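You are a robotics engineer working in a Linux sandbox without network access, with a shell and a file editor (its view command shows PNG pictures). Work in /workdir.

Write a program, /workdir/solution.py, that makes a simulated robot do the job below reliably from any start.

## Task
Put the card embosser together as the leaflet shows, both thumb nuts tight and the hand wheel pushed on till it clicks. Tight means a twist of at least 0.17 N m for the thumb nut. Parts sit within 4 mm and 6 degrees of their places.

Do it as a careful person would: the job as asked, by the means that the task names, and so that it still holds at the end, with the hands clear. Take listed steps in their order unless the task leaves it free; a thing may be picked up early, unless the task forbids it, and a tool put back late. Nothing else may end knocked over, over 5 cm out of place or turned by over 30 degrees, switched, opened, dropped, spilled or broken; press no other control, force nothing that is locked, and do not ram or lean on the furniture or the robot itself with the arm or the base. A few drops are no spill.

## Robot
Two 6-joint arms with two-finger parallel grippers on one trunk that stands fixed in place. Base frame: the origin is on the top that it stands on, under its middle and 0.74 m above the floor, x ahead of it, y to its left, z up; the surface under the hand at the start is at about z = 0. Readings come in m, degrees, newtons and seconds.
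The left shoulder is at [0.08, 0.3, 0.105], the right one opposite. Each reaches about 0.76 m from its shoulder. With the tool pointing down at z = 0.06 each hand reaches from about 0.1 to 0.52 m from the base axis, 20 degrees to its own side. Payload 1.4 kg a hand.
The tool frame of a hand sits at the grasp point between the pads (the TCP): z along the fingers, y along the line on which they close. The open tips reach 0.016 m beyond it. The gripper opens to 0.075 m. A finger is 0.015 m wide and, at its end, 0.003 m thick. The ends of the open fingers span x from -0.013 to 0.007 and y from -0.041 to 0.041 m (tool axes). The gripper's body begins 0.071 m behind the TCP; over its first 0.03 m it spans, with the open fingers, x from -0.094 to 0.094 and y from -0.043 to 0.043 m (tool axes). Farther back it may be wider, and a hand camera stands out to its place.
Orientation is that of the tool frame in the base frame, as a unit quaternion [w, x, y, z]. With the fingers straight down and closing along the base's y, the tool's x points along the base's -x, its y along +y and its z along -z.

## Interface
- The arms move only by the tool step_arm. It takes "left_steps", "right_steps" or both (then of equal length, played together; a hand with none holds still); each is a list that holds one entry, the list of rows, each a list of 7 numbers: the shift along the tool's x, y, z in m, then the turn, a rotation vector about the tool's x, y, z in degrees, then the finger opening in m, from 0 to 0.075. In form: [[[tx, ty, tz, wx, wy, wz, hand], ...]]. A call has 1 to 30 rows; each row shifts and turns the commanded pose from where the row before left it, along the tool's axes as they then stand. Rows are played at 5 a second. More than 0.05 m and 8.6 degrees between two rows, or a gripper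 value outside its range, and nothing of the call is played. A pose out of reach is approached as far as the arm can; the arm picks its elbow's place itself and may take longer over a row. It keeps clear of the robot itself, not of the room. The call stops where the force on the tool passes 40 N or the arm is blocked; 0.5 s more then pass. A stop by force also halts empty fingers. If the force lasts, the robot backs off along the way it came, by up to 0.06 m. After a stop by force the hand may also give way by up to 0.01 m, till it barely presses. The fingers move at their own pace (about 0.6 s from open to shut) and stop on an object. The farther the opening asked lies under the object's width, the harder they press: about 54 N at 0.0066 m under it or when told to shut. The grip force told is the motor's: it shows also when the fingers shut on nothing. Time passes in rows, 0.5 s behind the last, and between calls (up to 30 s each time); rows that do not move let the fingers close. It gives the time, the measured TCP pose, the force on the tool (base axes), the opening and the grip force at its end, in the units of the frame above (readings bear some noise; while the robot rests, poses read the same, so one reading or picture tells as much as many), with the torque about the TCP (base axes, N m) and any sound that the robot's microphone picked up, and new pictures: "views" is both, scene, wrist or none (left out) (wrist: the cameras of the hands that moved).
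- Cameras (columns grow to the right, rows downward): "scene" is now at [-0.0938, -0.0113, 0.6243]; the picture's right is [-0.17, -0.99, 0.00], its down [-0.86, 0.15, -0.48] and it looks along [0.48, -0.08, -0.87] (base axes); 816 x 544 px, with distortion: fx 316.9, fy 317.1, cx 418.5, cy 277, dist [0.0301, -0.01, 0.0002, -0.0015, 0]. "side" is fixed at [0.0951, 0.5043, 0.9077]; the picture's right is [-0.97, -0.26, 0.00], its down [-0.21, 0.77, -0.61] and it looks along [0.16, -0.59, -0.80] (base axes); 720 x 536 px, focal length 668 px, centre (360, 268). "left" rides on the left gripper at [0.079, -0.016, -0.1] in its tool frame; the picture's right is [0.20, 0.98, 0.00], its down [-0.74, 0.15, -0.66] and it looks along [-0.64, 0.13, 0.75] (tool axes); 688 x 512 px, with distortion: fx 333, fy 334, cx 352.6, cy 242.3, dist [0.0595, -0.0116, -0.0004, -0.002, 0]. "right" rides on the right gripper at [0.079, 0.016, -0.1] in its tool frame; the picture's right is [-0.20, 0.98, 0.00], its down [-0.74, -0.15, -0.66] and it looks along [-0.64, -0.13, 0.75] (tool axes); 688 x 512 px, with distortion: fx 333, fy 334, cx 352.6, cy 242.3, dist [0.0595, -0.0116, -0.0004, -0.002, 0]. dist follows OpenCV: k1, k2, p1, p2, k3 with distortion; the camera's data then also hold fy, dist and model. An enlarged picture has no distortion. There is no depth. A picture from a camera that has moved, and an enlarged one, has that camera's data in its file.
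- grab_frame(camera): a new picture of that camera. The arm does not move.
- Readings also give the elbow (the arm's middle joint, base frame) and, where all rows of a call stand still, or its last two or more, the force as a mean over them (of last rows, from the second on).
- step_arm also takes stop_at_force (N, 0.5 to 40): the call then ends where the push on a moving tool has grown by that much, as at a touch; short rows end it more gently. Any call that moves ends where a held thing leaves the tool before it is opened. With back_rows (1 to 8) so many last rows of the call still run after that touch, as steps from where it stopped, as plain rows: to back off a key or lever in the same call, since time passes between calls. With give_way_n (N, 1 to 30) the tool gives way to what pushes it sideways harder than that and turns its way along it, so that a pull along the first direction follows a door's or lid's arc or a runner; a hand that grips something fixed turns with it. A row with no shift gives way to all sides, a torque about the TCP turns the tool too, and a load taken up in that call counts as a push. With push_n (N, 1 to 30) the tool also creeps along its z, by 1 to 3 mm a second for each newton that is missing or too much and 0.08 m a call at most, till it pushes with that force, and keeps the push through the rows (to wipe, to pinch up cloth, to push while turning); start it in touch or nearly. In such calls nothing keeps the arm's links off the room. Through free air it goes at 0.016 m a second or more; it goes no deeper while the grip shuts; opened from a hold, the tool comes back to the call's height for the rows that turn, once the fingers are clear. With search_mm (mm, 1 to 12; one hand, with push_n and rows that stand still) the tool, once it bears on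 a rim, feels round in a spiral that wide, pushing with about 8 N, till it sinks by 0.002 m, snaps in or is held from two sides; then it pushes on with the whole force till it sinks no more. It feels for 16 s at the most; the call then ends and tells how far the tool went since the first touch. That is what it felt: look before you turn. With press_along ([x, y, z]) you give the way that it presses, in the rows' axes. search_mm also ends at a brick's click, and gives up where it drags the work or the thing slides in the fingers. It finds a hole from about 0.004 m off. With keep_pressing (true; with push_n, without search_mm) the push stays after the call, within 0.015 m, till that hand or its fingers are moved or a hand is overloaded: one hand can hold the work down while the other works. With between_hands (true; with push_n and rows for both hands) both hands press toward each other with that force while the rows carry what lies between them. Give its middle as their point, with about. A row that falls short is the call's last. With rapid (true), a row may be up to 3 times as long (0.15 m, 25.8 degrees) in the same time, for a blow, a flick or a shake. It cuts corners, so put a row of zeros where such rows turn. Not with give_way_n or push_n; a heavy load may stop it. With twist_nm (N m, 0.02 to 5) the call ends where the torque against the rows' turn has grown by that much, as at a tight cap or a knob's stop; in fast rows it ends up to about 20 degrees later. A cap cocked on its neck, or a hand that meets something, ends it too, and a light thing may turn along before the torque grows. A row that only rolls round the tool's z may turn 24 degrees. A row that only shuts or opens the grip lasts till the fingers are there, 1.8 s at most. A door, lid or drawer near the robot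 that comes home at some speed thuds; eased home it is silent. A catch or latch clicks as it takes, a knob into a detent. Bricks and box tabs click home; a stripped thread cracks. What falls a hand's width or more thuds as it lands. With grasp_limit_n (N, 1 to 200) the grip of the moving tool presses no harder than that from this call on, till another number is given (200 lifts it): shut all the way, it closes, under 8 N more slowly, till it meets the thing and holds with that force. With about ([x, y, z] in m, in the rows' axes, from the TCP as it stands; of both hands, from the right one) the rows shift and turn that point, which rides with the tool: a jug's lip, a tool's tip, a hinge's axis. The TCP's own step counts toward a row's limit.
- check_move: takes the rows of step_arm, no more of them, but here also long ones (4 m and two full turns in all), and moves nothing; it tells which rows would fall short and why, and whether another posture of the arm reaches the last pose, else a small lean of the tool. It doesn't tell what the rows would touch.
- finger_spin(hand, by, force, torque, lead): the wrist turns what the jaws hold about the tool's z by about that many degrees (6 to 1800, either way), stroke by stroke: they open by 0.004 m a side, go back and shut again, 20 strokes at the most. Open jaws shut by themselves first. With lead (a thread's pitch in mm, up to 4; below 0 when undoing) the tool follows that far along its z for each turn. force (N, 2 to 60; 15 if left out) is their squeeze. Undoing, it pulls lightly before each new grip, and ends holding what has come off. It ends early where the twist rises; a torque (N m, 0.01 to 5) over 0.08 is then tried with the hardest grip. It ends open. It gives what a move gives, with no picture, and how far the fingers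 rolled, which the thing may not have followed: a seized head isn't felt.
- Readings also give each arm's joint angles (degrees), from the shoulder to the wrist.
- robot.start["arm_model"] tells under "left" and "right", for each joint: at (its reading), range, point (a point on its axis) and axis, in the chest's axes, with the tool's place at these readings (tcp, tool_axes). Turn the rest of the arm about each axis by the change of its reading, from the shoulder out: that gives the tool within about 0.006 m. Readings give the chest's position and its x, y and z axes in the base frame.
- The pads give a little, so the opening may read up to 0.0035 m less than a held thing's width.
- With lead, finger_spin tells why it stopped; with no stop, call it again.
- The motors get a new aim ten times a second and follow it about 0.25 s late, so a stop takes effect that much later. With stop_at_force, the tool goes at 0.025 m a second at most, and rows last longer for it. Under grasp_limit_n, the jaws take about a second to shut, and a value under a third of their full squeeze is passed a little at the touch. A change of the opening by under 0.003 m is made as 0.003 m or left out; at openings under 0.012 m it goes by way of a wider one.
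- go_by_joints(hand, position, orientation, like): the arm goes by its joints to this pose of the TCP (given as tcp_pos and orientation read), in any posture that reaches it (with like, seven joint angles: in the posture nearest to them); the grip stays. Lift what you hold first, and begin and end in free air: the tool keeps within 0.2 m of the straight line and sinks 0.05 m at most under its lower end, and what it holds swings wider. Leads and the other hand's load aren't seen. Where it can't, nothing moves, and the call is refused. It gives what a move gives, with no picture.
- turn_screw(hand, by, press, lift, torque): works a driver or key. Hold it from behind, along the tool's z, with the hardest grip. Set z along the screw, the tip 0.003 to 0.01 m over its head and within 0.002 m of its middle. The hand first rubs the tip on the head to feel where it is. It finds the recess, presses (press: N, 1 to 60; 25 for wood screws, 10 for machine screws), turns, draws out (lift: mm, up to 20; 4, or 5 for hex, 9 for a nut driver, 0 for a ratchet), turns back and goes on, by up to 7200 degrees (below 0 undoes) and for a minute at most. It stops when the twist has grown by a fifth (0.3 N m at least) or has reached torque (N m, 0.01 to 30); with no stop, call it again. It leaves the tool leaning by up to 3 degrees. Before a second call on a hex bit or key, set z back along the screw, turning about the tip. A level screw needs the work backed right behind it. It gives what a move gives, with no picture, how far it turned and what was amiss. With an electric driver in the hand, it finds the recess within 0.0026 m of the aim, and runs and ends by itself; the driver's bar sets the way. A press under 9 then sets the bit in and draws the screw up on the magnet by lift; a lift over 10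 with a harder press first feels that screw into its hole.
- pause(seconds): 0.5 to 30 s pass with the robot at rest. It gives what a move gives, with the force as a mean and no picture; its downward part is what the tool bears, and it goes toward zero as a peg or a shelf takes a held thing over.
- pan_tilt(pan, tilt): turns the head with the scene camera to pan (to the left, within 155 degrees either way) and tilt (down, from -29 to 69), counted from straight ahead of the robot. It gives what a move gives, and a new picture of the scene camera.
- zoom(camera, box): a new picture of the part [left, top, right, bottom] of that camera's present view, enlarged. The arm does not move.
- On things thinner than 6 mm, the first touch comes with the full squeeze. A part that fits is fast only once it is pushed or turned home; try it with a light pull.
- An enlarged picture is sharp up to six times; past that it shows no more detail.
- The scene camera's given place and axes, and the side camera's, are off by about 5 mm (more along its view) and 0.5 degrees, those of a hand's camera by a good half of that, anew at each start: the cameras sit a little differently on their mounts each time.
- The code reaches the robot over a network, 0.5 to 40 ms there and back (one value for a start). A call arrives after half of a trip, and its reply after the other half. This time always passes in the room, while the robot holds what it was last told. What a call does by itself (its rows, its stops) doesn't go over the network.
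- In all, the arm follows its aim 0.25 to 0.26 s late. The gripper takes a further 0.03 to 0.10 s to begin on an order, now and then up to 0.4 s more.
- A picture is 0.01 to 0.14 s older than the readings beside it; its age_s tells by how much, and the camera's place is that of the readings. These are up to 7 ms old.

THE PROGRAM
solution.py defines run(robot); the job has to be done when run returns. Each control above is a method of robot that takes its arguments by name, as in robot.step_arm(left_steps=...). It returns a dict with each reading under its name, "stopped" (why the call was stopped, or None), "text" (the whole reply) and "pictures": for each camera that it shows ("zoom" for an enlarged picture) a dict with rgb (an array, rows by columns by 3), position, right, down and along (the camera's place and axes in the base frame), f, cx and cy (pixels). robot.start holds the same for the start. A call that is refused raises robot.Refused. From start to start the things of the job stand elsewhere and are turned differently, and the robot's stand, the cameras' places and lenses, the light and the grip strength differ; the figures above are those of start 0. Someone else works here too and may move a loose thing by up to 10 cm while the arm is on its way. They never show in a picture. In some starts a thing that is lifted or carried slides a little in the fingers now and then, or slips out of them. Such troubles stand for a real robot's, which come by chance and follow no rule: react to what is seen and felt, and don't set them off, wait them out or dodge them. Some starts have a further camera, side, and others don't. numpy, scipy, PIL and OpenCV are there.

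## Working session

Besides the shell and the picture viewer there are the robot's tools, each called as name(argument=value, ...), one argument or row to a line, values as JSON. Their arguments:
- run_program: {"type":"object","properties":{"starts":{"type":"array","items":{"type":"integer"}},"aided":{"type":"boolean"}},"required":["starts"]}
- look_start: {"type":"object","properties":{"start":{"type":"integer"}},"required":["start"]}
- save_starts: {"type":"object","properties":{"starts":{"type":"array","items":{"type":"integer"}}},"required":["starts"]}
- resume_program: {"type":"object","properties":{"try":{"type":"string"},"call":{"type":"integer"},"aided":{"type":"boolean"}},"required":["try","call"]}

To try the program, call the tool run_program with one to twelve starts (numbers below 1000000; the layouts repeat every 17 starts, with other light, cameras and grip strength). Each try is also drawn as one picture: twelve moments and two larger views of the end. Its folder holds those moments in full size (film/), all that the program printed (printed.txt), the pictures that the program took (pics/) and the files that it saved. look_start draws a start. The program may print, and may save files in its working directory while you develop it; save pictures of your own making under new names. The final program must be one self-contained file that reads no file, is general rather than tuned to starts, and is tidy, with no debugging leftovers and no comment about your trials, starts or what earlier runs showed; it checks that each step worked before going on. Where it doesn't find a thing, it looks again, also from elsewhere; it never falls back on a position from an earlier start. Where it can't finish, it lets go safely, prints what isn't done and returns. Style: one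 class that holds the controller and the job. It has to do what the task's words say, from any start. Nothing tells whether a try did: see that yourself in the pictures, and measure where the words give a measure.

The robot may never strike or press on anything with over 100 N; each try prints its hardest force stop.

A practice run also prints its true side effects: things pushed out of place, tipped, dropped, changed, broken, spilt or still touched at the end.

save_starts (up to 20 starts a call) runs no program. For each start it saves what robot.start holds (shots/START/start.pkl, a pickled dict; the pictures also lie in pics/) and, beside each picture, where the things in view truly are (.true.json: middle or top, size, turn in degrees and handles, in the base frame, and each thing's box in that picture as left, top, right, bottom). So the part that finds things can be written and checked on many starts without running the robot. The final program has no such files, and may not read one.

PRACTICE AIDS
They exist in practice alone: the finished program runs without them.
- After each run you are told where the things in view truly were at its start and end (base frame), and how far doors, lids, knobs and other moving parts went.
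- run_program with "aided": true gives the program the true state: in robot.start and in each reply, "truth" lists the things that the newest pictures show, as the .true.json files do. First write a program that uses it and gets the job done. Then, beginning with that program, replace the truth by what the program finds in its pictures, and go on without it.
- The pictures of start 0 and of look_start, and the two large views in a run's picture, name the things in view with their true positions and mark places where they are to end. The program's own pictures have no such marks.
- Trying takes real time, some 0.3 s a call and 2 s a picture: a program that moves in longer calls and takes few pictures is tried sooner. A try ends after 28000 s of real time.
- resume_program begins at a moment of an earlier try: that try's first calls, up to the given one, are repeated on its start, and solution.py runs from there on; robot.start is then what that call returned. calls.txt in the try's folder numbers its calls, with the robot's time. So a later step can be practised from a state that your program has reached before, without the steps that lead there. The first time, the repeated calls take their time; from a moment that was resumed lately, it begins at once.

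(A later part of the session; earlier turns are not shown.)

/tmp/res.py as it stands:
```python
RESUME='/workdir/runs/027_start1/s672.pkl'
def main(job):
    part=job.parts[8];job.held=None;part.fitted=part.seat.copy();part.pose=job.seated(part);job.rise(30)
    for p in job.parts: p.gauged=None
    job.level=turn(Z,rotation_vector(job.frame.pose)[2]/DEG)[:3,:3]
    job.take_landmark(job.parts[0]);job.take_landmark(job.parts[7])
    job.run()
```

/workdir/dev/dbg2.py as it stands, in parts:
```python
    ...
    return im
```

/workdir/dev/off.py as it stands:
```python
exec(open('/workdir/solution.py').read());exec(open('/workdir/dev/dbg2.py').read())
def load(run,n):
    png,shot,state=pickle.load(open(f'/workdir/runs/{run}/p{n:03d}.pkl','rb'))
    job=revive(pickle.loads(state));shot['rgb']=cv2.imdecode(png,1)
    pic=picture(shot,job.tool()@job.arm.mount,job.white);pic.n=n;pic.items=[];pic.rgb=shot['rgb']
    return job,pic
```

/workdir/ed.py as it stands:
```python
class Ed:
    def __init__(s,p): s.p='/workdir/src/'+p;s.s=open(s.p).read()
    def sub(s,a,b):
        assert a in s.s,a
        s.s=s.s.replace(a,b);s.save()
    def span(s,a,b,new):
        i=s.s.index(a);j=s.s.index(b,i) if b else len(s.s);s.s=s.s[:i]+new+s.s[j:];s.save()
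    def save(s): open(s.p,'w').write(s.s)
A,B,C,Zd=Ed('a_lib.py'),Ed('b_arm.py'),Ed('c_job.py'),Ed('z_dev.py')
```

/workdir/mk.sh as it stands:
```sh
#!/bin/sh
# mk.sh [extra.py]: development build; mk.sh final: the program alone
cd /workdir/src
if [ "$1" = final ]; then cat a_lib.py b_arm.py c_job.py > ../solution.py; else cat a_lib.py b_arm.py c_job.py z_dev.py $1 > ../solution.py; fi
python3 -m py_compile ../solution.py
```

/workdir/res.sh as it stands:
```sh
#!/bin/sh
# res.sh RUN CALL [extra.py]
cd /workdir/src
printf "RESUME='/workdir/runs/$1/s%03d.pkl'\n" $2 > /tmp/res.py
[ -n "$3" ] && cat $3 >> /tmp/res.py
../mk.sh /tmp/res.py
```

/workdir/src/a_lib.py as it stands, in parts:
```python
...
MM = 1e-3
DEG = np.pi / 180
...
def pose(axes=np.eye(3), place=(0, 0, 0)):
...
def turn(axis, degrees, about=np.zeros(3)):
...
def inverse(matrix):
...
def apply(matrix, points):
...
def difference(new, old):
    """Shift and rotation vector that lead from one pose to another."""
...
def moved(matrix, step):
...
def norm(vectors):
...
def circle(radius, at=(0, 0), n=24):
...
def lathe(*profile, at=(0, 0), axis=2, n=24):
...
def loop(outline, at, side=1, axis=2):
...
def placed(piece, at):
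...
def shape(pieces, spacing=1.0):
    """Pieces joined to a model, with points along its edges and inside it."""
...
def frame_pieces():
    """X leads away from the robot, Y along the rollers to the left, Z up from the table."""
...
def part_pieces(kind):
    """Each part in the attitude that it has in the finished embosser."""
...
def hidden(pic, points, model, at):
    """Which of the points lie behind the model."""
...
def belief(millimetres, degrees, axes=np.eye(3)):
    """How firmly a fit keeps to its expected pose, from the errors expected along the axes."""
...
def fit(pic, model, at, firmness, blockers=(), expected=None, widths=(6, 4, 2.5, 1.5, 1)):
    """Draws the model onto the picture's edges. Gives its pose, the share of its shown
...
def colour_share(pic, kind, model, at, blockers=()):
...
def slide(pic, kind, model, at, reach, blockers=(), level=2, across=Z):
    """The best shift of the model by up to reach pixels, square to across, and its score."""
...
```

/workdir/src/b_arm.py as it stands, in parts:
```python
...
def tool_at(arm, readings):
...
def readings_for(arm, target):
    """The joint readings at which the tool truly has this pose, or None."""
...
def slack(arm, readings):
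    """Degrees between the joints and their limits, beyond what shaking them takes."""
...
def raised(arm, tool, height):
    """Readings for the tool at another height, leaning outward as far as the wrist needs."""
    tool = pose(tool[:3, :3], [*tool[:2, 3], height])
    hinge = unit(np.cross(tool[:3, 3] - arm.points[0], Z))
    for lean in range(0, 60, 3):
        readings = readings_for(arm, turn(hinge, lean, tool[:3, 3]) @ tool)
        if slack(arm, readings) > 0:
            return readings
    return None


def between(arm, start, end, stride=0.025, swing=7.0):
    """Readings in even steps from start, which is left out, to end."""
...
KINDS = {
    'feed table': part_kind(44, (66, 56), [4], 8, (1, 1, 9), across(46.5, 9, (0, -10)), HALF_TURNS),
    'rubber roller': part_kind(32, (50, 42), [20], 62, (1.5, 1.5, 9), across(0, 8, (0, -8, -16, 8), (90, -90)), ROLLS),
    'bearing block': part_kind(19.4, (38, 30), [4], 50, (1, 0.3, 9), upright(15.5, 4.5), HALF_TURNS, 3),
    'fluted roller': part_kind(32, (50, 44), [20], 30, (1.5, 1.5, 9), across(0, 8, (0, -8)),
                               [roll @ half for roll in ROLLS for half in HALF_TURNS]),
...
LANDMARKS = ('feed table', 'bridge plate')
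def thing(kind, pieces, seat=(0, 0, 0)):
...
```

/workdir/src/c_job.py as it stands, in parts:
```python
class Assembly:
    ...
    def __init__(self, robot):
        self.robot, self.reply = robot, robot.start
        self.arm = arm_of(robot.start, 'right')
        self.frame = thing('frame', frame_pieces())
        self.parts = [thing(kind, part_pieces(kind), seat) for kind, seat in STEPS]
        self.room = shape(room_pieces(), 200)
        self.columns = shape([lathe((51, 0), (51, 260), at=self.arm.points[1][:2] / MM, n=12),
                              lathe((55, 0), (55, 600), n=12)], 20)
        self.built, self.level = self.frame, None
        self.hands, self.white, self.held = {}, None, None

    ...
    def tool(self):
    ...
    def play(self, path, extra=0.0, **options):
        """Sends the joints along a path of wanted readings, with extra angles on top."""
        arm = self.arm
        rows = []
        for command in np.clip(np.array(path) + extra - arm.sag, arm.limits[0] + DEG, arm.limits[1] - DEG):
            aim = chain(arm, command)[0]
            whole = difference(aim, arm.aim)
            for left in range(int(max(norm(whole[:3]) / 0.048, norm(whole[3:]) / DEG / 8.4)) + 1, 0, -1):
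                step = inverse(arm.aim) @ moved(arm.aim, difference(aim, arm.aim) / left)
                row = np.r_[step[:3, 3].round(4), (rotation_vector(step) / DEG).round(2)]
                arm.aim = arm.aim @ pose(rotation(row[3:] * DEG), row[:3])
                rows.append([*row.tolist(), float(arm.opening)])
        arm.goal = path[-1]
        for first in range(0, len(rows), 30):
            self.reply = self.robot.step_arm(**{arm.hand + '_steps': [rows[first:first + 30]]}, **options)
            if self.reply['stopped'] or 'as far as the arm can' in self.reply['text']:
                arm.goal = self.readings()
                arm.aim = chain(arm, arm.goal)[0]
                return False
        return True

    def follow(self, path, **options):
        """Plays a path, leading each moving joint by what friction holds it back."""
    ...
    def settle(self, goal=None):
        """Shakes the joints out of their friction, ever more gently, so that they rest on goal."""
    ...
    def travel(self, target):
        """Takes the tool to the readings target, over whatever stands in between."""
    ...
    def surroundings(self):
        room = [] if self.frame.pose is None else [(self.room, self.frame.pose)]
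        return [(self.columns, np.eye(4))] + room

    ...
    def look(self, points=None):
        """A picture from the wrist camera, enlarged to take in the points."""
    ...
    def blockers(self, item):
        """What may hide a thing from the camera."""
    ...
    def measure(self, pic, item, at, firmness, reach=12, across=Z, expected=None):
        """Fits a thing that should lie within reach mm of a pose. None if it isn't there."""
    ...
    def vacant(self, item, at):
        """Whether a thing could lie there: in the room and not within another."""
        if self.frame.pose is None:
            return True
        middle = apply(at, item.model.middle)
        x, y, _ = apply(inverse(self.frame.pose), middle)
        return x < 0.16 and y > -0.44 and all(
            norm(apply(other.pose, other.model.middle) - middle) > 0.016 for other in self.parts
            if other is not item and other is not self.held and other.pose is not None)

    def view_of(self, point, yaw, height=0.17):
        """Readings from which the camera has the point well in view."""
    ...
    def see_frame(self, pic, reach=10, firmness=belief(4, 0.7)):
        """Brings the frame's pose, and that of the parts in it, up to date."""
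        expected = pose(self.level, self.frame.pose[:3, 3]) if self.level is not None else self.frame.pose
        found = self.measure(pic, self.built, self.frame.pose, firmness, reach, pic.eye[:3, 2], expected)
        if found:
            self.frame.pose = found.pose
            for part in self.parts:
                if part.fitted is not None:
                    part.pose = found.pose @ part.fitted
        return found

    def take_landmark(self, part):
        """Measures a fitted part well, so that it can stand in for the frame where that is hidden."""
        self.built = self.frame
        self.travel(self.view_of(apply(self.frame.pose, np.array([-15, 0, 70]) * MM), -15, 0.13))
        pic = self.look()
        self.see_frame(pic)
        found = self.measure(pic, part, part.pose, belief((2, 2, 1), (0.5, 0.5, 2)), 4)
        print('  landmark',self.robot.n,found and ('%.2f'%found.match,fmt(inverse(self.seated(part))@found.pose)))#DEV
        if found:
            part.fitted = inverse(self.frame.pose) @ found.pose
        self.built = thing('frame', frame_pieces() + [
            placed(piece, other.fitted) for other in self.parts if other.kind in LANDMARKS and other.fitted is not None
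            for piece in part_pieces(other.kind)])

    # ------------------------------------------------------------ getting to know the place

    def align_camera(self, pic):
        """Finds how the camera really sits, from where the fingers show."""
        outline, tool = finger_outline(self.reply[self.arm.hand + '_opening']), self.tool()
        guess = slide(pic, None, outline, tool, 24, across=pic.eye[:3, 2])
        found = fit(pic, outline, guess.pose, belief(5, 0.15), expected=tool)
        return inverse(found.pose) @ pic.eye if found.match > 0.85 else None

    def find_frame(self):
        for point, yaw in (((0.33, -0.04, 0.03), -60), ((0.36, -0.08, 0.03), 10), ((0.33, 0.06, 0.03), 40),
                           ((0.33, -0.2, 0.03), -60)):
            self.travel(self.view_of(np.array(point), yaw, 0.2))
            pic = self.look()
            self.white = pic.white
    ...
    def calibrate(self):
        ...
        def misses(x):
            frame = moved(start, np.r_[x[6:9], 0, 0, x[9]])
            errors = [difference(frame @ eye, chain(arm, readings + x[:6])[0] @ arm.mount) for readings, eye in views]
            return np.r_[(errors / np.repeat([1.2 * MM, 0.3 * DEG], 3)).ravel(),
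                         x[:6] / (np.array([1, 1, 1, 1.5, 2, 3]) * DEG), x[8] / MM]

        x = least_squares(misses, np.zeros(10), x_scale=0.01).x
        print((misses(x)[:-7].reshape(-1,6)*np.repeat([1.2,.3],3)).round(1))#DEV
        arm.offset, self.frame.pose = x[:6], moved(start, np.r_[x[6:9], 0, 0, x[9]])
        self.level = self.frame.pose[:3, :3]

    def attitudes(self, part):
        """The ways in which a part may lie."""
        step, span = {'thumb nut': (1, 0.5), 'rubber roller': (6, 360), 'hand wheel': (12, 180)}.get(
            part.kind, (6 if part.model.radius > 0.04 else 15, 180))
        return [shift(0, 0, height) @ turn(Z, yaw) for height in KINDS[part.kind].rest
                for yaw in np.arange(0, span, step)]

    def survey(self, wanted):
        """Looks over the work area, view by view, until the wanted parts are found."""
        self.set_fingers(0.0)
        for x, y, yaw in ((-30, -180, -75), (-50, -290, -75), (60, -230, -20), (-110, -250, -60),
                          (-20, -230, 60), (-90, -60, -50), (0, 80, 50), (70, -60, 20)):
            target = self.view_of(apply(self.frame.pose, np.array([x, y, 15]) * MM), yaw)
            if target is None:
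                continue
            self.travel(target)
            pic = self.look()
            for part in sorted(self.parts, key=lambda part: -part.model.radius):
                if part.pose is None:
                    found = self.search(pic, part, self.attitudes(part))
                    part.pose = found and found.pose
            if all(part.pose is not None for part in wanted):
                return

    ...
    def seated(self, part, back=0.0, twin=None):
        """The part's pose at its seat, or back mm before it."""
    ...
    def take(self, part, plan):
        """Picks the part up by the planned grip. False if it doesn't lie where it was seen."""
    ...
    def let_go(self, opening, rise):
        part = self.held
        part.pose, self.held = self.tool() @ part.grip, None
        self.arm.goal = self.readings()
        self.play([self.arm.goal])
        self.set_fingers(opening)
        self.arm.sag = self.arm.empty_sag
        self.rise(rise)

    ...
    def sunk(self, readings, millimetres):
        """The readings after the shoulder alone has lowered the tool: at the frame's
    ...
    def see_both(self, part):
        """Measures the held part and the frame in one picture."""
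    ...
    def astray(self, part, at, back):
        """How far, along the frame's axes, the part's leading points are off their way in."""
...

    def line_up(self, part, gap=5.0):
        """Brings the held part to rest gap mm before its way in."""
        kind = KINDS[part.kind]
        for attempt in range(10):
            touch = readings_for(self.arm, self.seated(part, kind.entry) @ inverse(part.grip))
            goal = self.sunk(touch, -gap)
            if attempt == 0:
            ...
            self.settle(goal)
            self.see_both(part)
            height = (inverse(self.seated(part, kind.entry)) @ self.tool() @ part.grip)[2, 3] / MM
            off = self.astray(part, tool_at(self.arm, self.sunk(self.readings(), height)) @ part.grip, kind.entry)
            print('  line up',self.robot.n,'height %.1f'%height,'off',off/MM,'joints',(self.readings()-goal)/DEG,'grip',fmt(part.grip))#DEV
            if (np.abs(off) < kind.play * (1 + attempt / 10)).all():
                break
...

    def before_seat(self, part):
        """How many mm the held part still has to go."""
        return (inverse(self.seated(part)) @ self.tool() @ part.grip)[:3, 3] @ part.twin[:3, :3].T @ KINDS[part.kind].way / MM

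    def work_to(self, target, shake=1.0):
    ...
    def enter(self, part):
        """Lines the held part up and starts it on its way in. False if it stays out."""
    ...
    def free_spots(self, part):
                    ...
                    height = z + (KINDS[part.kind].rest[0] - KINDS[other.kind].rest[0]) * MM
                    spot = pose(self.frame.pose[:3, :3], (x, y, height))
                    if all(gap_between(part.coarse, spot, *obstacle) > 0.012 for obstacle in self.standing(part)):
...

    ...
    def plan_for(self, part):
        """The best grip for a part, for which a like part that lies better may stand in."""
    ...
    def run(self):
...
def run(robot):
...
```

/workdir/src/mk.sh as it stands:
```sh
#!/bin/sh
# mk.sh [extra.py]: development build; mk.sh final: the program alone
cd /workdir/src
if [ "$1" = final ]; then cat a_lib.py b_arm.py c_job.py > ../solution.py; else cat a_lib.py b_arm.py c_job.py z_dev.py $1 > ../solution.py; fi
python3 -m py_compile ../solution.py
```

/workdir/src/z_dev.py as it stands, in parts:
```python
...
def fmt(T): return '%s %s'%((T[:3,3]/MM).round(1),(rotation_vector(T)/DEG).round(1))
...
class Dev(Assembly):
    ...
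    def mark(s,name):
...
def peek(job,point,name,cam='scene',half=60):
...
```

```bash
cd /workdir && cat > /tmp/e1.py <<'E'
from ed import *
C.sub("self.built, self.level = self.frame, None","self.built, self.site = self.frame, None")
C.sub("""        room = [] if self.frame.pose is None else [(self.room, self.frame.pose)]
""","""        room = [] if self.site is None else [(self.room, self.site)]
""")
C.sub("""        expected = pose(self.level, self.frame.pose[:3, 3]) if self.level is not None else self.frame.pose
""","""        expected = pose(self.site[:3, :3], self.frame.pose[:3, 3])
""")
C.sub("""                self.frame.pose = found.pose
                return
        raise RuntimeError("the frame isn't""","""                self.frame.pose = self.site = found.pose
                return
        raise RuntimeError("the frame isn't""")
C.sub("""        arm.offset, self.frame.pose = x[:6], moved(start, np.r_[x[6:9], 0, 0, x[9]])
        self.level = self.frame.pose[:3, :3]
""","""        arm.offset = x[:6]
        self.frame.pose = self.site = moved(start, np.r_[x[6:9], 0, 0, x[9]])
""")
C.sub("apply(inverse(self.frame.pose), middle)","apply(inverse(self.site), middle)")
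C.sub("spot = pose(self.frame.pose[:3, :3], (x, y, height))","spot = pose(self.site[:3, :3], (x, y, height))")
C.sub("target = self.view_of(apply(self.frame.pose, np.array([x, y, 15]) * MM), yaw)","target = self.view_of(apply(self.site, np.array([x, y, 15]) * MM), yaw)")
C.span("    def take_landmark(","    # ------------------------------------------------------------ getting to know",'''    def take_landmark(self, part):
        """Measures a fitted part well, so that it can stand in for the frame where that is hidden."""
        self.arm.opening = 0.0
        self.travel(self.view_of(apply(self.site, np.array([-25, 0, 45]) * MM), -40, 0.16))
        pic = self.look()
        for _ in range(3):
            self.built = thing('frame', frame_pieces() + [
                placed(piece, other.fitted) for other in self.parts
                if other.kind in LANDMARKS and other.fitted is not None for piece in part_pieces(other.kind)])
            self.see_frame(pic)
            found = self.measure(pic, part, part.pose, belief((2, 2, 0.02), (0.01, 0.01, 2), self.frame.pose), 3)
            print('  landmark',self.robot.n,found and ('%.2f'%found.match,fmt(inverse(self.seated(part))@found.pose)),fmt(self.frame.pose))#DEV
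            if found:
                part.fitted = inverse(self.frame.pose) @ found.pose

    def see_stud(self, nut):
        """Finds just where the nut's stud stands, since the bridge plate has play on it."""
        stud = shape([lathe((3, 0.5), (3, 10.5), (2, 11.5), n=16)], 0.4)
        pic = self.look(apply(self.seated(nut), np.vstack([np.eye(3), -np.eye(3)]) * 0.04))
        self.see_frame(pic)
        at = self.frame.pose @ nut.seat
        found = fit(pic, stud, at, belief((1, 1, 0.02), 0.01, at), self.blockers(self.frame), widths=(3, 2, 1.5, 1))
        print('  stud',self.robot.n,'%.2f %.2f'%(found.match,found.share),fmt(inverse(at)@found.pose))#DEV
        pic.items.append((stud,found.pose,True,self.blockers(self.frame)))#DEV
        if found.match > 0.6 and norm(difference(found.pose, at)[:3]) < 0.002:
            nut.seat = inverse(self.frame.pose) @ found.pose

''')
C.sub("""                for yaw in np.arange(0, span, step)]""","""                for yaw in np.arange(0, span, step) - span / 2]""")
C.sub("""        self.see_both(part)
        for _ in range(4):
            if self.enter(part):""","""        self.see_both(part)
        if part.kind == 'thumb nut':
            self.see_stud(part)
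        for _ in range(4):
            if self.enter(part):""")
C.sub("""        part.pose, self.held = self.tool() @ part.grip, None
""","""        part.pose, part.gauged, self.held = self.tool() @ part.grip, None, None
""")
C.sub("""        arm = self.arm
        ends = [tool_at""","""        arm = self.arm
        if target is None:
            raise RuntimeError('the way is out of reach')
        ends = [tool_at""")
B.sub("""    for lean in range(0, 60, 3):
        readings = readings_for(arm, turn(hinge, lean, tool[:3, 3]) @ tool)
        if slack(arm, readings) > 0:
            return readings
    return None
""","""    for lean in range(0, 60, 3):
        readings = readings_for(arm, turn(hinge, lean, tool[:3, 3]) @ tool)
        if readings is not None:
            readings[5] = np.clip(readings[5], arm.limits[0, 5] + 2.6 * DEG, arm.limits[1, 5] - 2.6 * DEG)
        if slack(arm, readings) > 0:
            return readings
    return None
""")
E
python3 /tmp/e1.py && cat > dev/x2.py <<'E'
def main(job):
    for p in job.parts: p.gauged=None
    job.site=pose(turn(Z,0.4)[:3,:3],np.array([381.4,-63,-0.2])*MM)
    job.parts[10].pose=job.parts[10].pose@turn(Z,180)
    job.take_landmark(job.parts[0]);job.take_landmark(job.parts[7])
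    job.run()
E
./res.sh 015_start1 286 /workdir/dev/x2.py
```

```text
(no output)
```

resume_program(
  try="015_start1",
  call=286,
)

```text
start 1: the program ran to its end; ended at 1629 s after 321 calls; force stops 0; side effects: none; picture: runs/030_start1/film.png
truly, at the start (base frame, m): rubber roller middle [0.406, -0.261, 0.022], turned -179.0 degrees; fluted roller middle [0.469, -0.27, 0.022], turned -179.0 degrees; bearing block middle [0.281, -0.28, 0.016], turned -89.0 degrees; pressure block middle [0.234, -0.281, 0.015], turned -89.0 degrees; bearing block middle [0.281, -0.325, 0.016], turned -89.0 degrees; pressure block middle [0.234, -0.326, 0.015], turned -89.0 degrees; bridge plate middle [0.338, -0.227, 0.018], turned -89.0 degrees; feed table middle [0.247, -0.199, 0.03], turned -89.0 degrees; thumb nut middle [0.284, -0.371, 0.013], turned -89.0 degrees; thumb nut middle [0.234, -0.372, 0.013], turned -89.0 degrees; hand wheel middle [0.34, -0.355, 0.032], turned 1.0 degrees; parts board middle [0.356, -0.267, 0.007], turned -89.0 degrees; tie ribbon middle [0.364, 0.105, 0.001]; leaflet middle [0.634, -0.27, 0.133], turned -90.0 degrees; leaflet middle [0.634, 0.16, 0.133], turned -90.0 degrees; leaflet middle [0.634, 0.59, 0.133], turned -90.0 degrees
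truly, at the end (base frame, m): rubber roller middle [0.38, -0.056, 0.046], turned 180.0 degrees; fluted roller middle [0.38, -0.064, 0.078], turned 180.0 degrees; bearing block middle [0.38, -0.005, 0.062], turned -90.0 degrees; pressure block middle [0.38, -0.125, 0.093], turned -90.0 degrees; bearing block middle [0.38, -0.125, 0.062], turned -90.0 degrees; pressure block middle [0.38, -0.005, 0.093], turned -89.0 degrees; bridge plate middle [0.38, -0.066, 0.106], turned -89.0 degrees; feed table middle [0.326, -0.065, 0.038], turned -90.0 degrees; thumb nut middle [0.397, -0.005, 0.117], turned -55.0 degrees; thumb nut middle [0.363, -0.125, 0.117], turned -128.0 degrees; hand wheel middle [0.34, -0.356, 0.032], turned 1.0 degrees; tie ribbon middle [0.364, 0.105, 0.001]; parts board middle [0.356, -0.267, 0.007], turned -89.0 degrees; leaflet middle [0.634, 0.16, 0.133], turned -90.0 degrees; leaflet middle [0.634, -0.27, 0.133], turned -90.0 degrees; leaflet middle [0.634, 0.59, 0.133], turned -90.0 degrees
mark 445 ('0.97', '[-0.1 -0.3  1. ] [-0.  -0.   0.4]') [380.6 -61.6  -0.4] [ 0.1 -0.1 -0.3]
  landmark 445 ('0.97', '[-0.1 -0.4  1. ] [-0.  -0.   0.4]') [380.5 -61.6  -0.4] [ 0.  -0.  -0.3]
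  landmark 445 ('0.97', '[-0.2 -0.4  1. ] [-0.  -0.   0.3]') [380.5 -61.6  -0.3] [ 0.  -0.  -0.3]
== call 445 t 1114 real 234 thumb nut
  plan thumb nut ease 2.7 [-3.   0.  20.8] [  0. -15.   0.] [ 282.6 -371.6    5.3] [-0.3 -0.3 -0.5]
  grasp miss [-6.13  0.52 -2.82] [-0.29  0.55 -5.05]
  grasp miss [-6.39  1.86  1.43] [-0.26  0.21 -2.8 ]
  grasp miss [-1.71  1.06  1.21] [-0.09 -0.08 -0.71]
  gripped 0.0234 49.5
  stud 462 0.94 0.86 [0.6 0.4 0. ] [ 0.  0. -0.]
  sunk 1.2 in 0.1
  sunk 1.8 in 0.3
  sunk 2.4 in 0.5
  gauge 2.5344178137075044 [-6.   1.7 14. ] [-0.7  1.3 45.1]
  line up 474 height 0.9 off [-1.49  2.73 -0.07] joints [ 0.15  0.1   0.17 -0.11  0.13  0.12] grip [ 1.5 -0.4 21.2] [  -0.1 -163.8    0.3]
  line up 477 height 3.8 off [-1.42 -0.71 -0.1 ] joints [ 0.04  0.17  0.32 -0.06  0.03  0.04] grip [ 1.5 -0.4 21.2] [  -0.1 -163.8    0.3]
  line up 480 height 2.9 off [ 0.49  0.45 -0.11] joints [-0.01 -0.04  0.22 -0.1  -0.02  0.03] grip [ 1.5 -0.4 21.2] [  -0.1 -163.9    0.3]
  sunk 1.2 in 2.7
  sunk 1.8 in 7.7
  seen in 4.9
  down 7.2 [-1.5, -1.3, -2.1]
  seen 5.2
  placed [ 1.9 -1.1  6.3] [ 0.6 -0.8  0.1]
  stroke 60 20
  stroke 0 height 6.0 5.967083700012379
  stroke 4 height 4.7 5.344601610162258
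  stroke 8 height 4.0 4.0263155952739575
  stroke 12 height 2.7 2.4081260250259637
  stroke 16 height 1.1 1.4391752062051093
  ! 596 step_arm stopped in row 11 (right hand): the torque grew by the amount asked; the commanded pose is now the measured one stopped in row 11 (right hand): the torque grew by the amount asked; the commanded pose is now the measured one
  stopped after 46 [-0.09, -0.09, -0.1]
  stroke 20 height 0.3 -0.03523037340032176
  ! 602 step_arm stopped in row 5 (right hand): the torque grew by the amount asked; the commanded pose is now the measured one stopped in row 5 (right hand): the torque grew by the amount asked; the commanded pose is now the measured one
  stopped after 13 [-0.01, 0.04, -0.26]
  final -0.2805943408082656
  landmark 607 ('0.96', '[-0.2 -0.5  1. ] [-0.  -0.   0.4]') [381.7 -64.8  -0.1] [-0.2 -0.2 -0.1]
  landmark 607 ('0.96', '[-0.2 -0.5  1. ] [-0.   0.   0.4]') [381.7 -64.8  -0.1] [-0.2 -0.2 -0.1]
  landmark 607 ('0.96', '[-0.3 -0.5  1. ] [-0.   0.   0.5]') [381.7 -64.8  -0.1] [-0.2 -0.2 -0.2]
== call 607 t 1629 real 519 end
```

```bash
cd /workdir && cut -c1-200 runs/030*/printed.txt | head -50; python3 mont.py v/a.jpg 2 1 runs/030_start1/o445.jpg runs/030_start1/o462.jpg runs/030_start1/o480.jpg runs/030_start1/o607.jpg
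```

```text
  landmark 288 ('0.86', '[0.  0.2 0. ] [ 0.  -0.   0.1]') [382.5 -64.7  -0.1] [-0.2 -0.  -1. ]
  landmark 288 ('0.85', '[0.2 0.3 0. ] [-0.  -0.  -0.1]') [382.7 -64.7  -0.5] [-0.2 -0.2 -0.8]
  landmark 288 ('0.85', '[0.3 0.4 0. ] [-0.  -0.  -0.2]') [382.6 -64.6  -0.1] [-0.2 -0.3 -0.7]
  landmark 290 ('0.97', '[ 0.  -0.2  1. ] [-0.  -0.   0.3]') [380.9 -62.6  -0.2] [ 0.1 -0.2  0.9]
  landmark 290 ('0.97', '[ 0.  -0.2  1. ] [-0.  -0.   0.4]') [380.9 -62.6   0. ] [ 0.  -0.3  0.8]
  landmark 290 ('0.97', '[-0.  -0.3  1. ] [-0.  -0.   0.4]') [380.9 -62.6   0.1] [ 0.  -0.2  0.8]
== call 290 t 634 real 5 thumb nut
  plan thumb nut ease 3.8 [-2.  0. 21.] [  0. -10.   0.] [ 232.9 -371.1    6.1] [-0.7  0.1 -0.5]
  grasp miss [-0.1   0.81 -4.23] [ 0.15  0.19 -2.58]
  grasp miss [ 0.96  0.17 -1.04] [-0.21 -0.64  2.72]
  grasp miss [-1.53 -0.16  1.89] [ 0.17  0.64 -0.36]
  gripped 0.0229 49.3
  stud 307 0.92 0.86 [ 0. -0. -0.] [-0.  0.  0.]
  sunk 1.2 in 1.1
  sunk 1.8 in 1.2
  sunk 2.4 in 1.4
  gauge -0.7149693031038886 [ 0.7  5.5 10.8] [-1.1  1.7  0.5]
  line up 319 height 3.7 off [-0.91  0.15 -0.04] joints [ 0.1  -0.08  0.22 -0.11  0.03  0.01] grip [ 3.5 -0.2 20.5] [  -1.  -169.4   -1.2]
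  line up 322 height 4.8 off [-1.03  0.2  -0.08] joints [ 0.09 -0.01  0.11  0.05  0.1   0.07] grip [ 3.5 -0.2 20.5] [  -1.  -169.4   -1.2]
  line up 325 height 6.9 off [-0.06 -0.31 -0.14] joints [-0.09 -0.21 -0.19  0.25 -0.06  0.02] grip [ 3.5 -0.2 20.5] [  -1.  -169.4   -1.2]
  sunk 1.2 in 5.5
  seen in 5.1
  down 6.9 [0.6, 0.6, 1.3]
  seen 6.5
  placed [ 0.9 -0.5  5.6] [-0.5  1.1  0.2]
  stroke 60 10
  stroke 0 height 6.0 6.808320494763764
  stroke 4 height 5.5 5.5987009177266565
  stroke 8 height 4.3 4.189153485357283
  stroke 12 height 2.9 2.844073243864112
  stroke 16 height 1.5 1.591746447713538
  ! 435 step_arm stopped in row 9 (right hand): the torque grew by the amount asked; the commanded pose is now the measured one stopped in row 9 (right hand): the torque grew by the amount asked; the 
  stopped after 37 [0.03, -0.02, 0.01]
  ! 440 step_arm stopped in row 3 (right hand): the torque grew by the amount asked; the commanded pose is now the measured one stopped in row 3 (right hand): the torque grew by the amount asked; the 
  stopped after 5 [0.01, -0.08, -0.04]
  final 1.5119635000484382
  landmark 445 ('0.97', '[-0.1 -0.3  1. ] [-0.  -0.   0.4]') [380.6 -61.6  -0.4] [ 0.1 -0.1 -0.3]
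  landmark 445 ('0.97', '[-0.1 -0.4  1. ] [-0.  -0.   0.4]') [380.5 -61.6  -0.4] [ 0.  -0.  -0.3]
  landmark 445 ('0.97', '[-0.2 -0.4  1. ] [-0.  -0.   0.3]') [380.5 -61.6  -0.3] [ 0.  -0.  -0.3]
== call 445 t 1114 real 234 thumb nut
  plan thumb nut ease 2.7 [-3.   0.  20.8] [  0. -15.   0.] [ 282.6 -371.6    5.3] [-0.3 -0.3 -0.5]
  grasp miss [-6.13  0.52 -2.82] [-0.29  0.55 -5.05]
  grasp miss [-6.39  1.86  1.43] [-0.26  0.21 -2.8 ]
  grasp miss [-1.71  1.06  1.21] [-0.09 -0.08 -0.71]
  gripped 0.0234 49.5
  stud 462 0.94 0.86 [0.6 0.4 0. ] [ 0.  0. -0.]
  sunk 1.2 in 0.1
  sunk 1.8 in 0.3
  sunk 2.4 in 0.5
  gauge 2.5344178137075044 [-6.   1.7 14. ] [-0.7  1.3 45.1]
```

View /workdir/v/a.jpg

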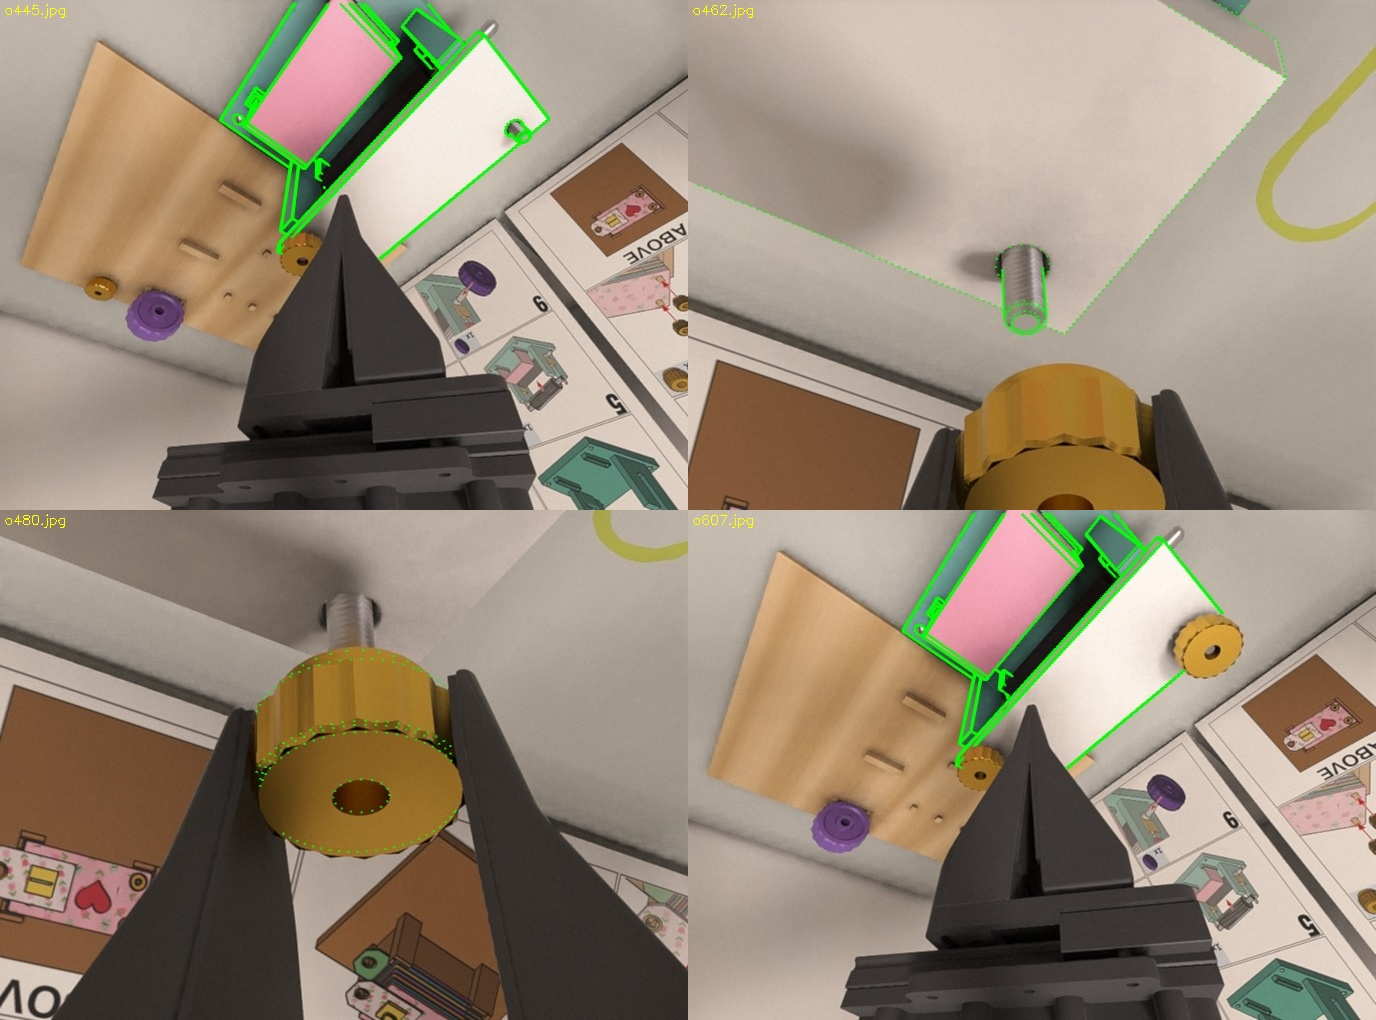

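```bash
cd /workdir && cat > /tmp/e2.py <<'E'
from ed import *
C.span("    def line_up(","    def before_seat(",'''    def advanced(self, part, readings, millimetres):
        """The readings after the held part has gone so far along its way in."""
        if part.kind != 'hand wheel':
            return self.sunk(readings, millimetres)
        step = pose(place=-self.frame.pose[:3, 1] * millimetres * MM)
        return readings_for(self.arm, step @ tool_at(self.arm, readings))

    def line_up(self, part, gap=5.0):
        """Brings the held part to rest gap mm before its way in."""
        kind = KINDS[part.kind]
        for attempt in range(10):
            touch = readings_for(self.arm, self.seated(part, kind.entry) @ inverse(part.grip))
            goal = self.advanced(part, touch, -gap)
            if attempt == 0:
                self.follow(between(self.arm, self.arm.goal, goal, 0.008))
            self.settle(goal)
            self.see_both(part)
            height = self.before_seat(part) - kind.entry
            off = self.astray(part, tool_at(self.arm, self.advanced(part, self.readings(), height)) @ part.grip, kind.entry)
            print('  line up',self.robot.n,'height %.1f'%height,'off',off/MM,'joints',(self.readings()-goal)/DEG,'grip',fmt(part.grip))#DEV
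            if (np.abs(off) < kind.play * (1 + attempt / 10)).all():
                break
        return height

''')
C.sub("""        return (inverse(self.seated(part)) @ self.tool() @ part.grip)[:3, 3] @ part.twin[:3, :3].T @ KINDS[part.kind].way / MM
""","""        off = (self.tool() @ part.grip - self.seated(part))[:3, 3]
        return off @ self.frame.pose[:3, :3] @ KINDS[part.kind].way / MM
""")
B.sub("SHAKE = ","STIFFNESS = np.array([80, 80, 80, 10, 10, 10])  # N m per radian\nSHAKE = ")
E
python3 /tmp/e2.py && cat > dev/x3.py <<'E'
def main(job):
    part=job.parts[10]
    plan=job.plan_for(part)
    print('  plan',part.kind,'ease %.1f'%plan.ease,fmt(plan.tool@turn(Y,180)),fmt(part.pose),fmt(plan.twin),fmt(plan.twin_there))
    part.twin=plan.twin_there
    print(job.take(part,plan))
    job.mark('taken')
    kind=KINDS[part.kind]
    tool = job.seated(part, kind.entry + 22) @ inverse(part.grip)
    job.travel(raised(job.arm, tool, tool[2, 3]))
    job.settle()
    job.see_both(part)
    job.line_up(part)
    peek(job,job.seated(part)[:3,3],'lined')
E
./res.sh 030_start1 607 /workdir/dev/x3.py
```

```text
(no output)
```

resume_program(
  try="030_start1",
  call=607,
)

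```text
start 1: the program ran to its end; ended at 1724 s after 17 calls; force stops 0; side effects: none; picture: runs/031_start1/film.png
truly, at the start (base frame, m): rubber roller middle [0.406, -0.261, 0.022], turned -179.0 degrees; fluted roller middle [0.469, -0.27, 0.022], turned -179.0 degrees; bearing block middle [0.281, -0.28, 0.016], turned -89.0 degrees; pressure block middle [0.234, -0.281, 0.015], turned -89.0 degrees; bearing block middle [0.281, -0.325, 0.016], turned -89.0 degrees; pressure block middle [0.234, -0.326, 0.015], turned -89.0 degrees; bridge plate middle [0.338, -0.227, 0.018], turned -89.0 degrees; feed table middle [0.247, -0.199, 0.03], turned -89.0 degrees; thumb nut middle [0.284, -0.371, 0.013], turned -89.0 degrees; thumb nut middle [0.234, -0.372, 0.013], turned -89.0 degrees; hand wheel middle [0.34, -0.355, 0.032], turned 1.0 degrees; parts board middle [0.356, -0.267, 0.007], turned -89.0 degrees; tie ribbon middle [0.364, 0.105, 0.001]; leaflet middle [0.634, -0.27, 0.133], turned -90.0 degrees; leaflet middle [0.634, 0.16, 0.133], turned -90.0 degrees; leaflet middle [0.634, 0.59, 0.133], turned -90.0 degrees
truly, at the end (base frame, m): rubber roller middle [0.38, -0.056, 0.046], turned 180.0 degrees; fluted roller middle [0.38, -0.064, 0.078], turned -180.0 degrees; bearing block middle [0.38, -0.005, 0.062], turned -90.0 degrees; pressure block middle [0.38, -0.005, 0.093], turned -90.0 degrees; bridge plate middle [0.38, -0.065, 0.106], turned -89.0 degrees; feed table middle [0.326, -0.065, 0.038], turned -90.0 degrees; thumb nut middle [0.332, 0.097, 0.012], turned -161.0 degrees; hand wheel middle [0.34, -0.356, 0.032], turned 1.0 degrees; leaflet middle [0.634, 0.16, 0.133], turned -90.0 degrees; tie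 ribbon middle [0.364, 0.104, 0.001]; leaflet middle [0.634, -0.27, 0.133], turned -90.0 degrees; leaflet middle [0.634, 0.59, 0.133], turned -90.0 degrees; parts board middle [0.356, -0.267, 0.007], turned -89.0 degrees
  plan hand wheel ease 3.6 [0.  2.1 7.4] [-12.6  12.6  89.4] [ 338.7 -357.8   29.8] [-0.6 -0.   2. ] [0. 0. 0.] [0. 0. 0.] [0. 0. 0.] [  0. -30.   0.]
  grasp miss [-89.23 -60.84 -50.65] [12.4  17.35 -2.22]
  grasp miss [-91.01 -61.13 -42.59] [12.34 17.11 -2.91]
  grasp miss [-75.34 -53.6  -39.29] [11.73 13.63 -3.78]
  gripped 0.0426 0.0
False
== call 621 t 1714 real 15 taken
  ! 622 step_arm None right hand out of reach, approached as far as the arm can: row 12 (row 12: the arm is stretched; short by 0.009 m and 1.0 degrees)
Traceback (most recent call last):
  File "solution.py", line 1366, in run
    try: main(job)
         ~~~~^^^^^
  File "solution.py", line 1388, in main
    job.see_both(part)
    ~~~~~~~~~~~~^^^^^^
  File "solution.py", line 1057, in see_both
    if not self.holding() or not self.see_grip(pic):
           ~~~~~~~~~~~~^^
  File "solution.py", line 992, in holding
    width = KINDS[self.held.kind].width
                  ^^^^^^^^^^^^^^
AttributeError: 'NoneType' object has no attribute 'kind'

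== call 624 t 1724 real 20 end
```

```bash
cd /workdir && cat > dev/x3.py <<'E'
def prep(job):
    for p in job.parts: p.gauged=None
    job.site=pose(turn(Z,0.4)[:3,:3],np.array([381.4,-63,-0.2])*MM)
    job.parts[10].pose=job.parts[10].pose@turn(Z,180)
    job.parts[7].fitted=job.parts[7].seat.copy()
    job.take_landmark(job.parts[0]);job.take_landmark(job.parts[7])
def main(job):
    prep(job)
    part=job.parts[10]
    plan=job.plan_for(part)
    print('  plan',part.kind,'ease %.1f'%plan.ease,fmt(plan.tool@turn(Y,180)),fmt(part.pose),fmt(plan.twin),fmt(plan.twin_there))
    part.twin=plan.twin_there
    print(job.take(part,plan))
    job.mark('taken')
    kind=KINDS[part.kind]
    tool = job.seated(part, kind.entry + 22) @ inverse(part.grip)
    job.travel(raised(job.arm, tool, tool[2, 3]))
    job.settle()
    job.see_both(part)
    job.line_up(part)
    peek(job,job.seated(part)[:3,3],'lined')
E
./res.sh 015_start1 286 /workdir/dev/x3.py
```

```text
(no output)
```

resume_program(
  try="015_start1",
  call=286,
)

```text
start 1: the program ran to its end; ended at 652 s after 12 calls; force stops 0; side effects: none; picture: runs/032_start1/film.png
truly, at the start (base frame, m): rubber roller middle [0.406, -0.261, 0.022], turned -179.0 degrees; fluted roller middle [0.469, -0.27, 0.022], turned -179.0 degrees; bearing block middle [0.281, -0.28, 0.016], turned -89.0 degrees; pressure block middle [0.234, -0.281, 0.015], turned -89.0 degrees; bearing block middle [0.281, -0.325, 0.016], turned -89.0 degrees; pressure block middle [0.234, -0.326, 0.015], turned -89.0 degrees; bridge plate middle [0.338, -0.227, 0.018], turned -89.0 degrees; feed table middle [0.247, -0.199, 0.03], turned -89.0 degrees; thumb nut middle [0.284, -0.371, 0.013], turned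 -89.0 degrees; thumb nut middle [0.234, -0.372, 0.013], turned -89.0 degrees; hand wheel middle [0.34, -0.355, 0.032], turned 1.0 degrees; parts board middle [0.356, -0.267, 0.007], turned -89.0 degrees; tie ribbon middle [0.364, 0.105, 0.001]; leaflet middle [0.634, -0.27, 0.133], turned -90.0 degrees; leaflet middle [0.634, 0.16, 0.133], turned -90.0 degrees; leaflet middle [0.634, 0.59, 0.133], turned -90.0 degrees
truly, at the end (base frame, m): rubber roller middle [0.38, -0.056, 0.046], turned 180.0 degrees; fluted roller middle [0.38, -0.064, 0.078], turned 180.0 degrees; bearing block middle [0.38, -0.005, 0.062], turned -90.0 degrees; bearing block middle [0.38, -0.125, 0.062], turned -90.0 degrees; pressure block middle [0.38, -0.005, 0.093], turned -89.0 degrees; bridge plate middle [0.38, -0.065, 0.106], turned -89.0 degrees; feed table middle [0.326, -0.065, 0.038], turned -90.0 degrees; thumb nut middle [0.284, -0.371, 0.013], turned -89.0 degrees; thumb nut middle [0.234, -0.372, 0.013], turned -89.0 degrees; hand wheel middle [0.34, -0.355, 0.032], turned 1.0 degrees; parts board middle [0.356, -0.267, 0.007], turned -89.0 degrees; tie ribbon middle [0.364, 0.105, 0.001]; leaflet middle [0.634, 0.16, 0.133], turned -90.0 degrees; leaflet middle [0.634, -0.27, 0.133], turned -90.0 degrees; leaflet middle [0.634, 0.59, 0.133], turned -90.0 degrees
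  landmark 288 ('0.86', '[ 0.   0.2 -0. ] [0.  0.  0.1]') [382.4 -64.    0.5] [-0.1 -0.1 -0.7]
  landmark 288 ('0.86', '[ 0.1  0.3 -0. ] [0. 0. 0.]') [382.5 -64.    0.5] [-0.1 -0.2 -0.6]
  landmark 288 ('0.86', '[ 0.1  0.3 -0. ] [ 0.   0.  -0.1]') [382.5 -63.9   0.5] [-0.  -0.2 -0.6]
  landmark 290 ('0.97', '[ 0.1 -0.1  0. ] [ 0.  -0.   0.4]') [381.7 -62.8   0.2] [ 0.1 -0.2  0.7]
  landmark 290 ('0.98', '[ 0.1 -0.1  0. ] [ 0.  -0.   0.5]') [381.8 -62.8   0.5] [ 0.1 -0.3  0.6]
  landmark 290 ('0.98', '[ 0.  -0.2  0. ] [ 0.  -0.   0.5]') [381.8 -62.8   0.5] [ 0.1 -0.3  0.6]
  plan hand wheel ease 3.6 [0.  2.1 7.4] [-12.6  12.6  89.4] [ 338.7 -357.8   29.8] [-0.6 -0.   2. ] [0. 0. 0.] [0. 0. 0.] [0. 0. 0.] [  0. -30.   0.]
  grasp miss [-1.24 -1.68 -2.36] [-0.55 -0.08 -0.34]
   see 297 hand wheel NONE
False
== call 298 t 652 real 12 taken
Traceback (most recent call last):
  File "solution.py", line 1366, in run
    try: main(job)
         ~~~~^^^^^
  File "solution.py", line 1392, in main
    tool = job.seated(part, kind.entry + 22) @ inverse(part.grip)
                                               ~~~~~~~^^^^^^^^^^^
  File "solution.py", line 46, in inverse
    return pose(matrix[:3, :3].T, -matrix[:3, :3].T @ matrix[:3, 3])
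                ~~~~~~^^^^^^^^
TypeError: 'NoneType' object is not subscriptable

== call 298 t 652 real 12 end
```

```bash
cd /workdir && ls runs/032*/o*; python3 mont.py v/a.jpg 2 1 runs/032_start1/o29[3-7].jpg
```

```text
runs/032_start1/o288.jpg
runs/032_start1/o290.jpg
runs/032_start1/o292.jpg
runs/032_start1/o295.jpg
runs/032_start1/o297.jpg
```

View /workdir/v/a.jpg

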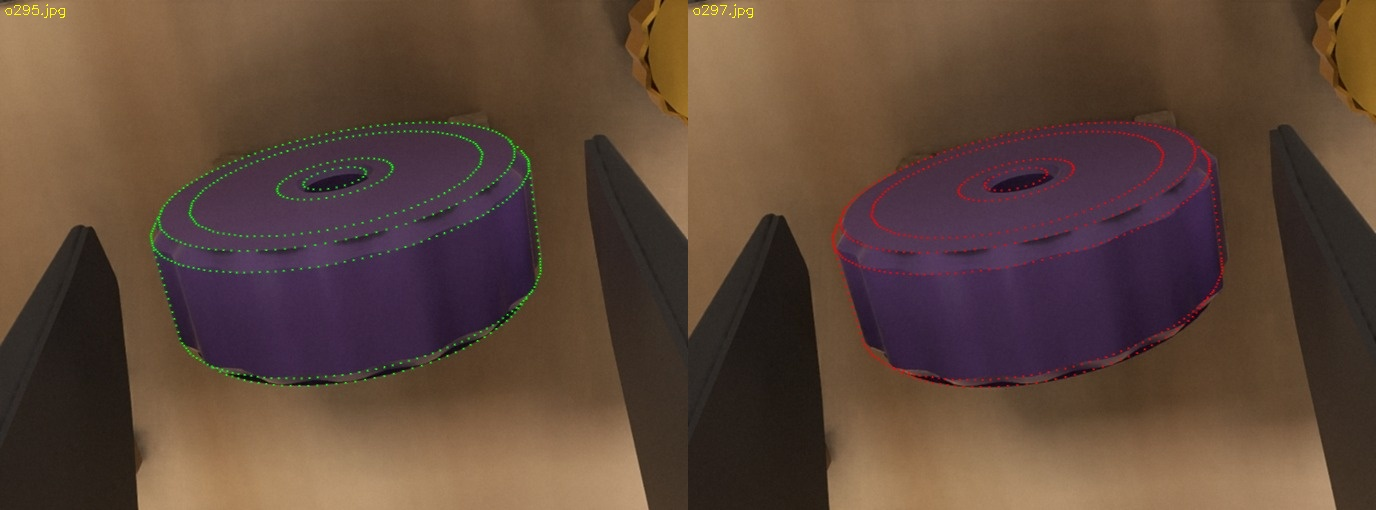

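```bash
cd /workdir && ./mk.sh && cat > dev/t41.py <<'E'
exec(open('/workdir/dev/off.py').read())
ims=[]
for n in (292,295,297):
    job,pic=load('032_start1',n);w=job.parts[10]
    for name,pieces in (('now',part_pieces('hand wheel')),
        ('plain',[lathe((24, -9), (25.6, -7), (25.6, 7), (24, 9), axis=1, n=32)]+[loop(circle(4.3), s * 9, s, axis=1) for s in (1, -1)]),
        ('cyl',[lathe((25.3, -8.3), (25.3, 8.3), axis=1, n=32)]+[loop(circle(4.3), s * 9, s, axis=1) for s in (1, -1)])):
        m=shape(pieces);bl=job.blockers(w)
        g=slide(pic,w.kind,m,w.pose,60,bl,4)
        f=fit(pic,m,g.pose,belief((8, 8, 3), (1, 1, 8)),bl,w.pose)
        print(n,name,'%.2f'%f.match,fmt(f.pose),colour_share(pic,w.kind,m,f.pose,bl))
    im=np.clip((pic.rgb[:,:,::-1]/255.)**0.7*400,0,255).astype(np.uint8);ims.append(im)
cv2.imwrite('/workdir/v/a.jpg',np.hstack([ims[0],ims[2]]))
E
cd dev && python3 t41.py
```

```text
292 now 0.62 [ 344.1 -355.9   30.3] [-0.6 -0.   1.7] 0.8
292 plain 0.88 [ 344.1 -355.9   30.3] [-0.6 -0.   1.7] 0.8
292 cyl 0.71 [ 343.8 -356.6   32.2] [-0.5 -0.1  1.8] 0.75
295 now 0.60 [ 343.2 -355.8   30.8] [-0.7 -0.   1.5] 1.0
295 plain 0.87 [ 343.2 -355.8   30.8] [-0.7 -0.   1.5] 1.0
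295 cyl 0.70 [ 344.  -355.8   29.8] [-0.7 -0.   1.8] 0.925
297 now 0.58 [ 342.5 -356.1   31.5] [-0.7  0.1  1.6] 1.0
297 plain 0.84 [ 342.5 -356.1   31.5] [-0.7  0.1  1.6] 1.0
297 cyl 0.72 [ 343.1 -356.3   31.2] [-0.5  0.1  1.8] 0.975
```

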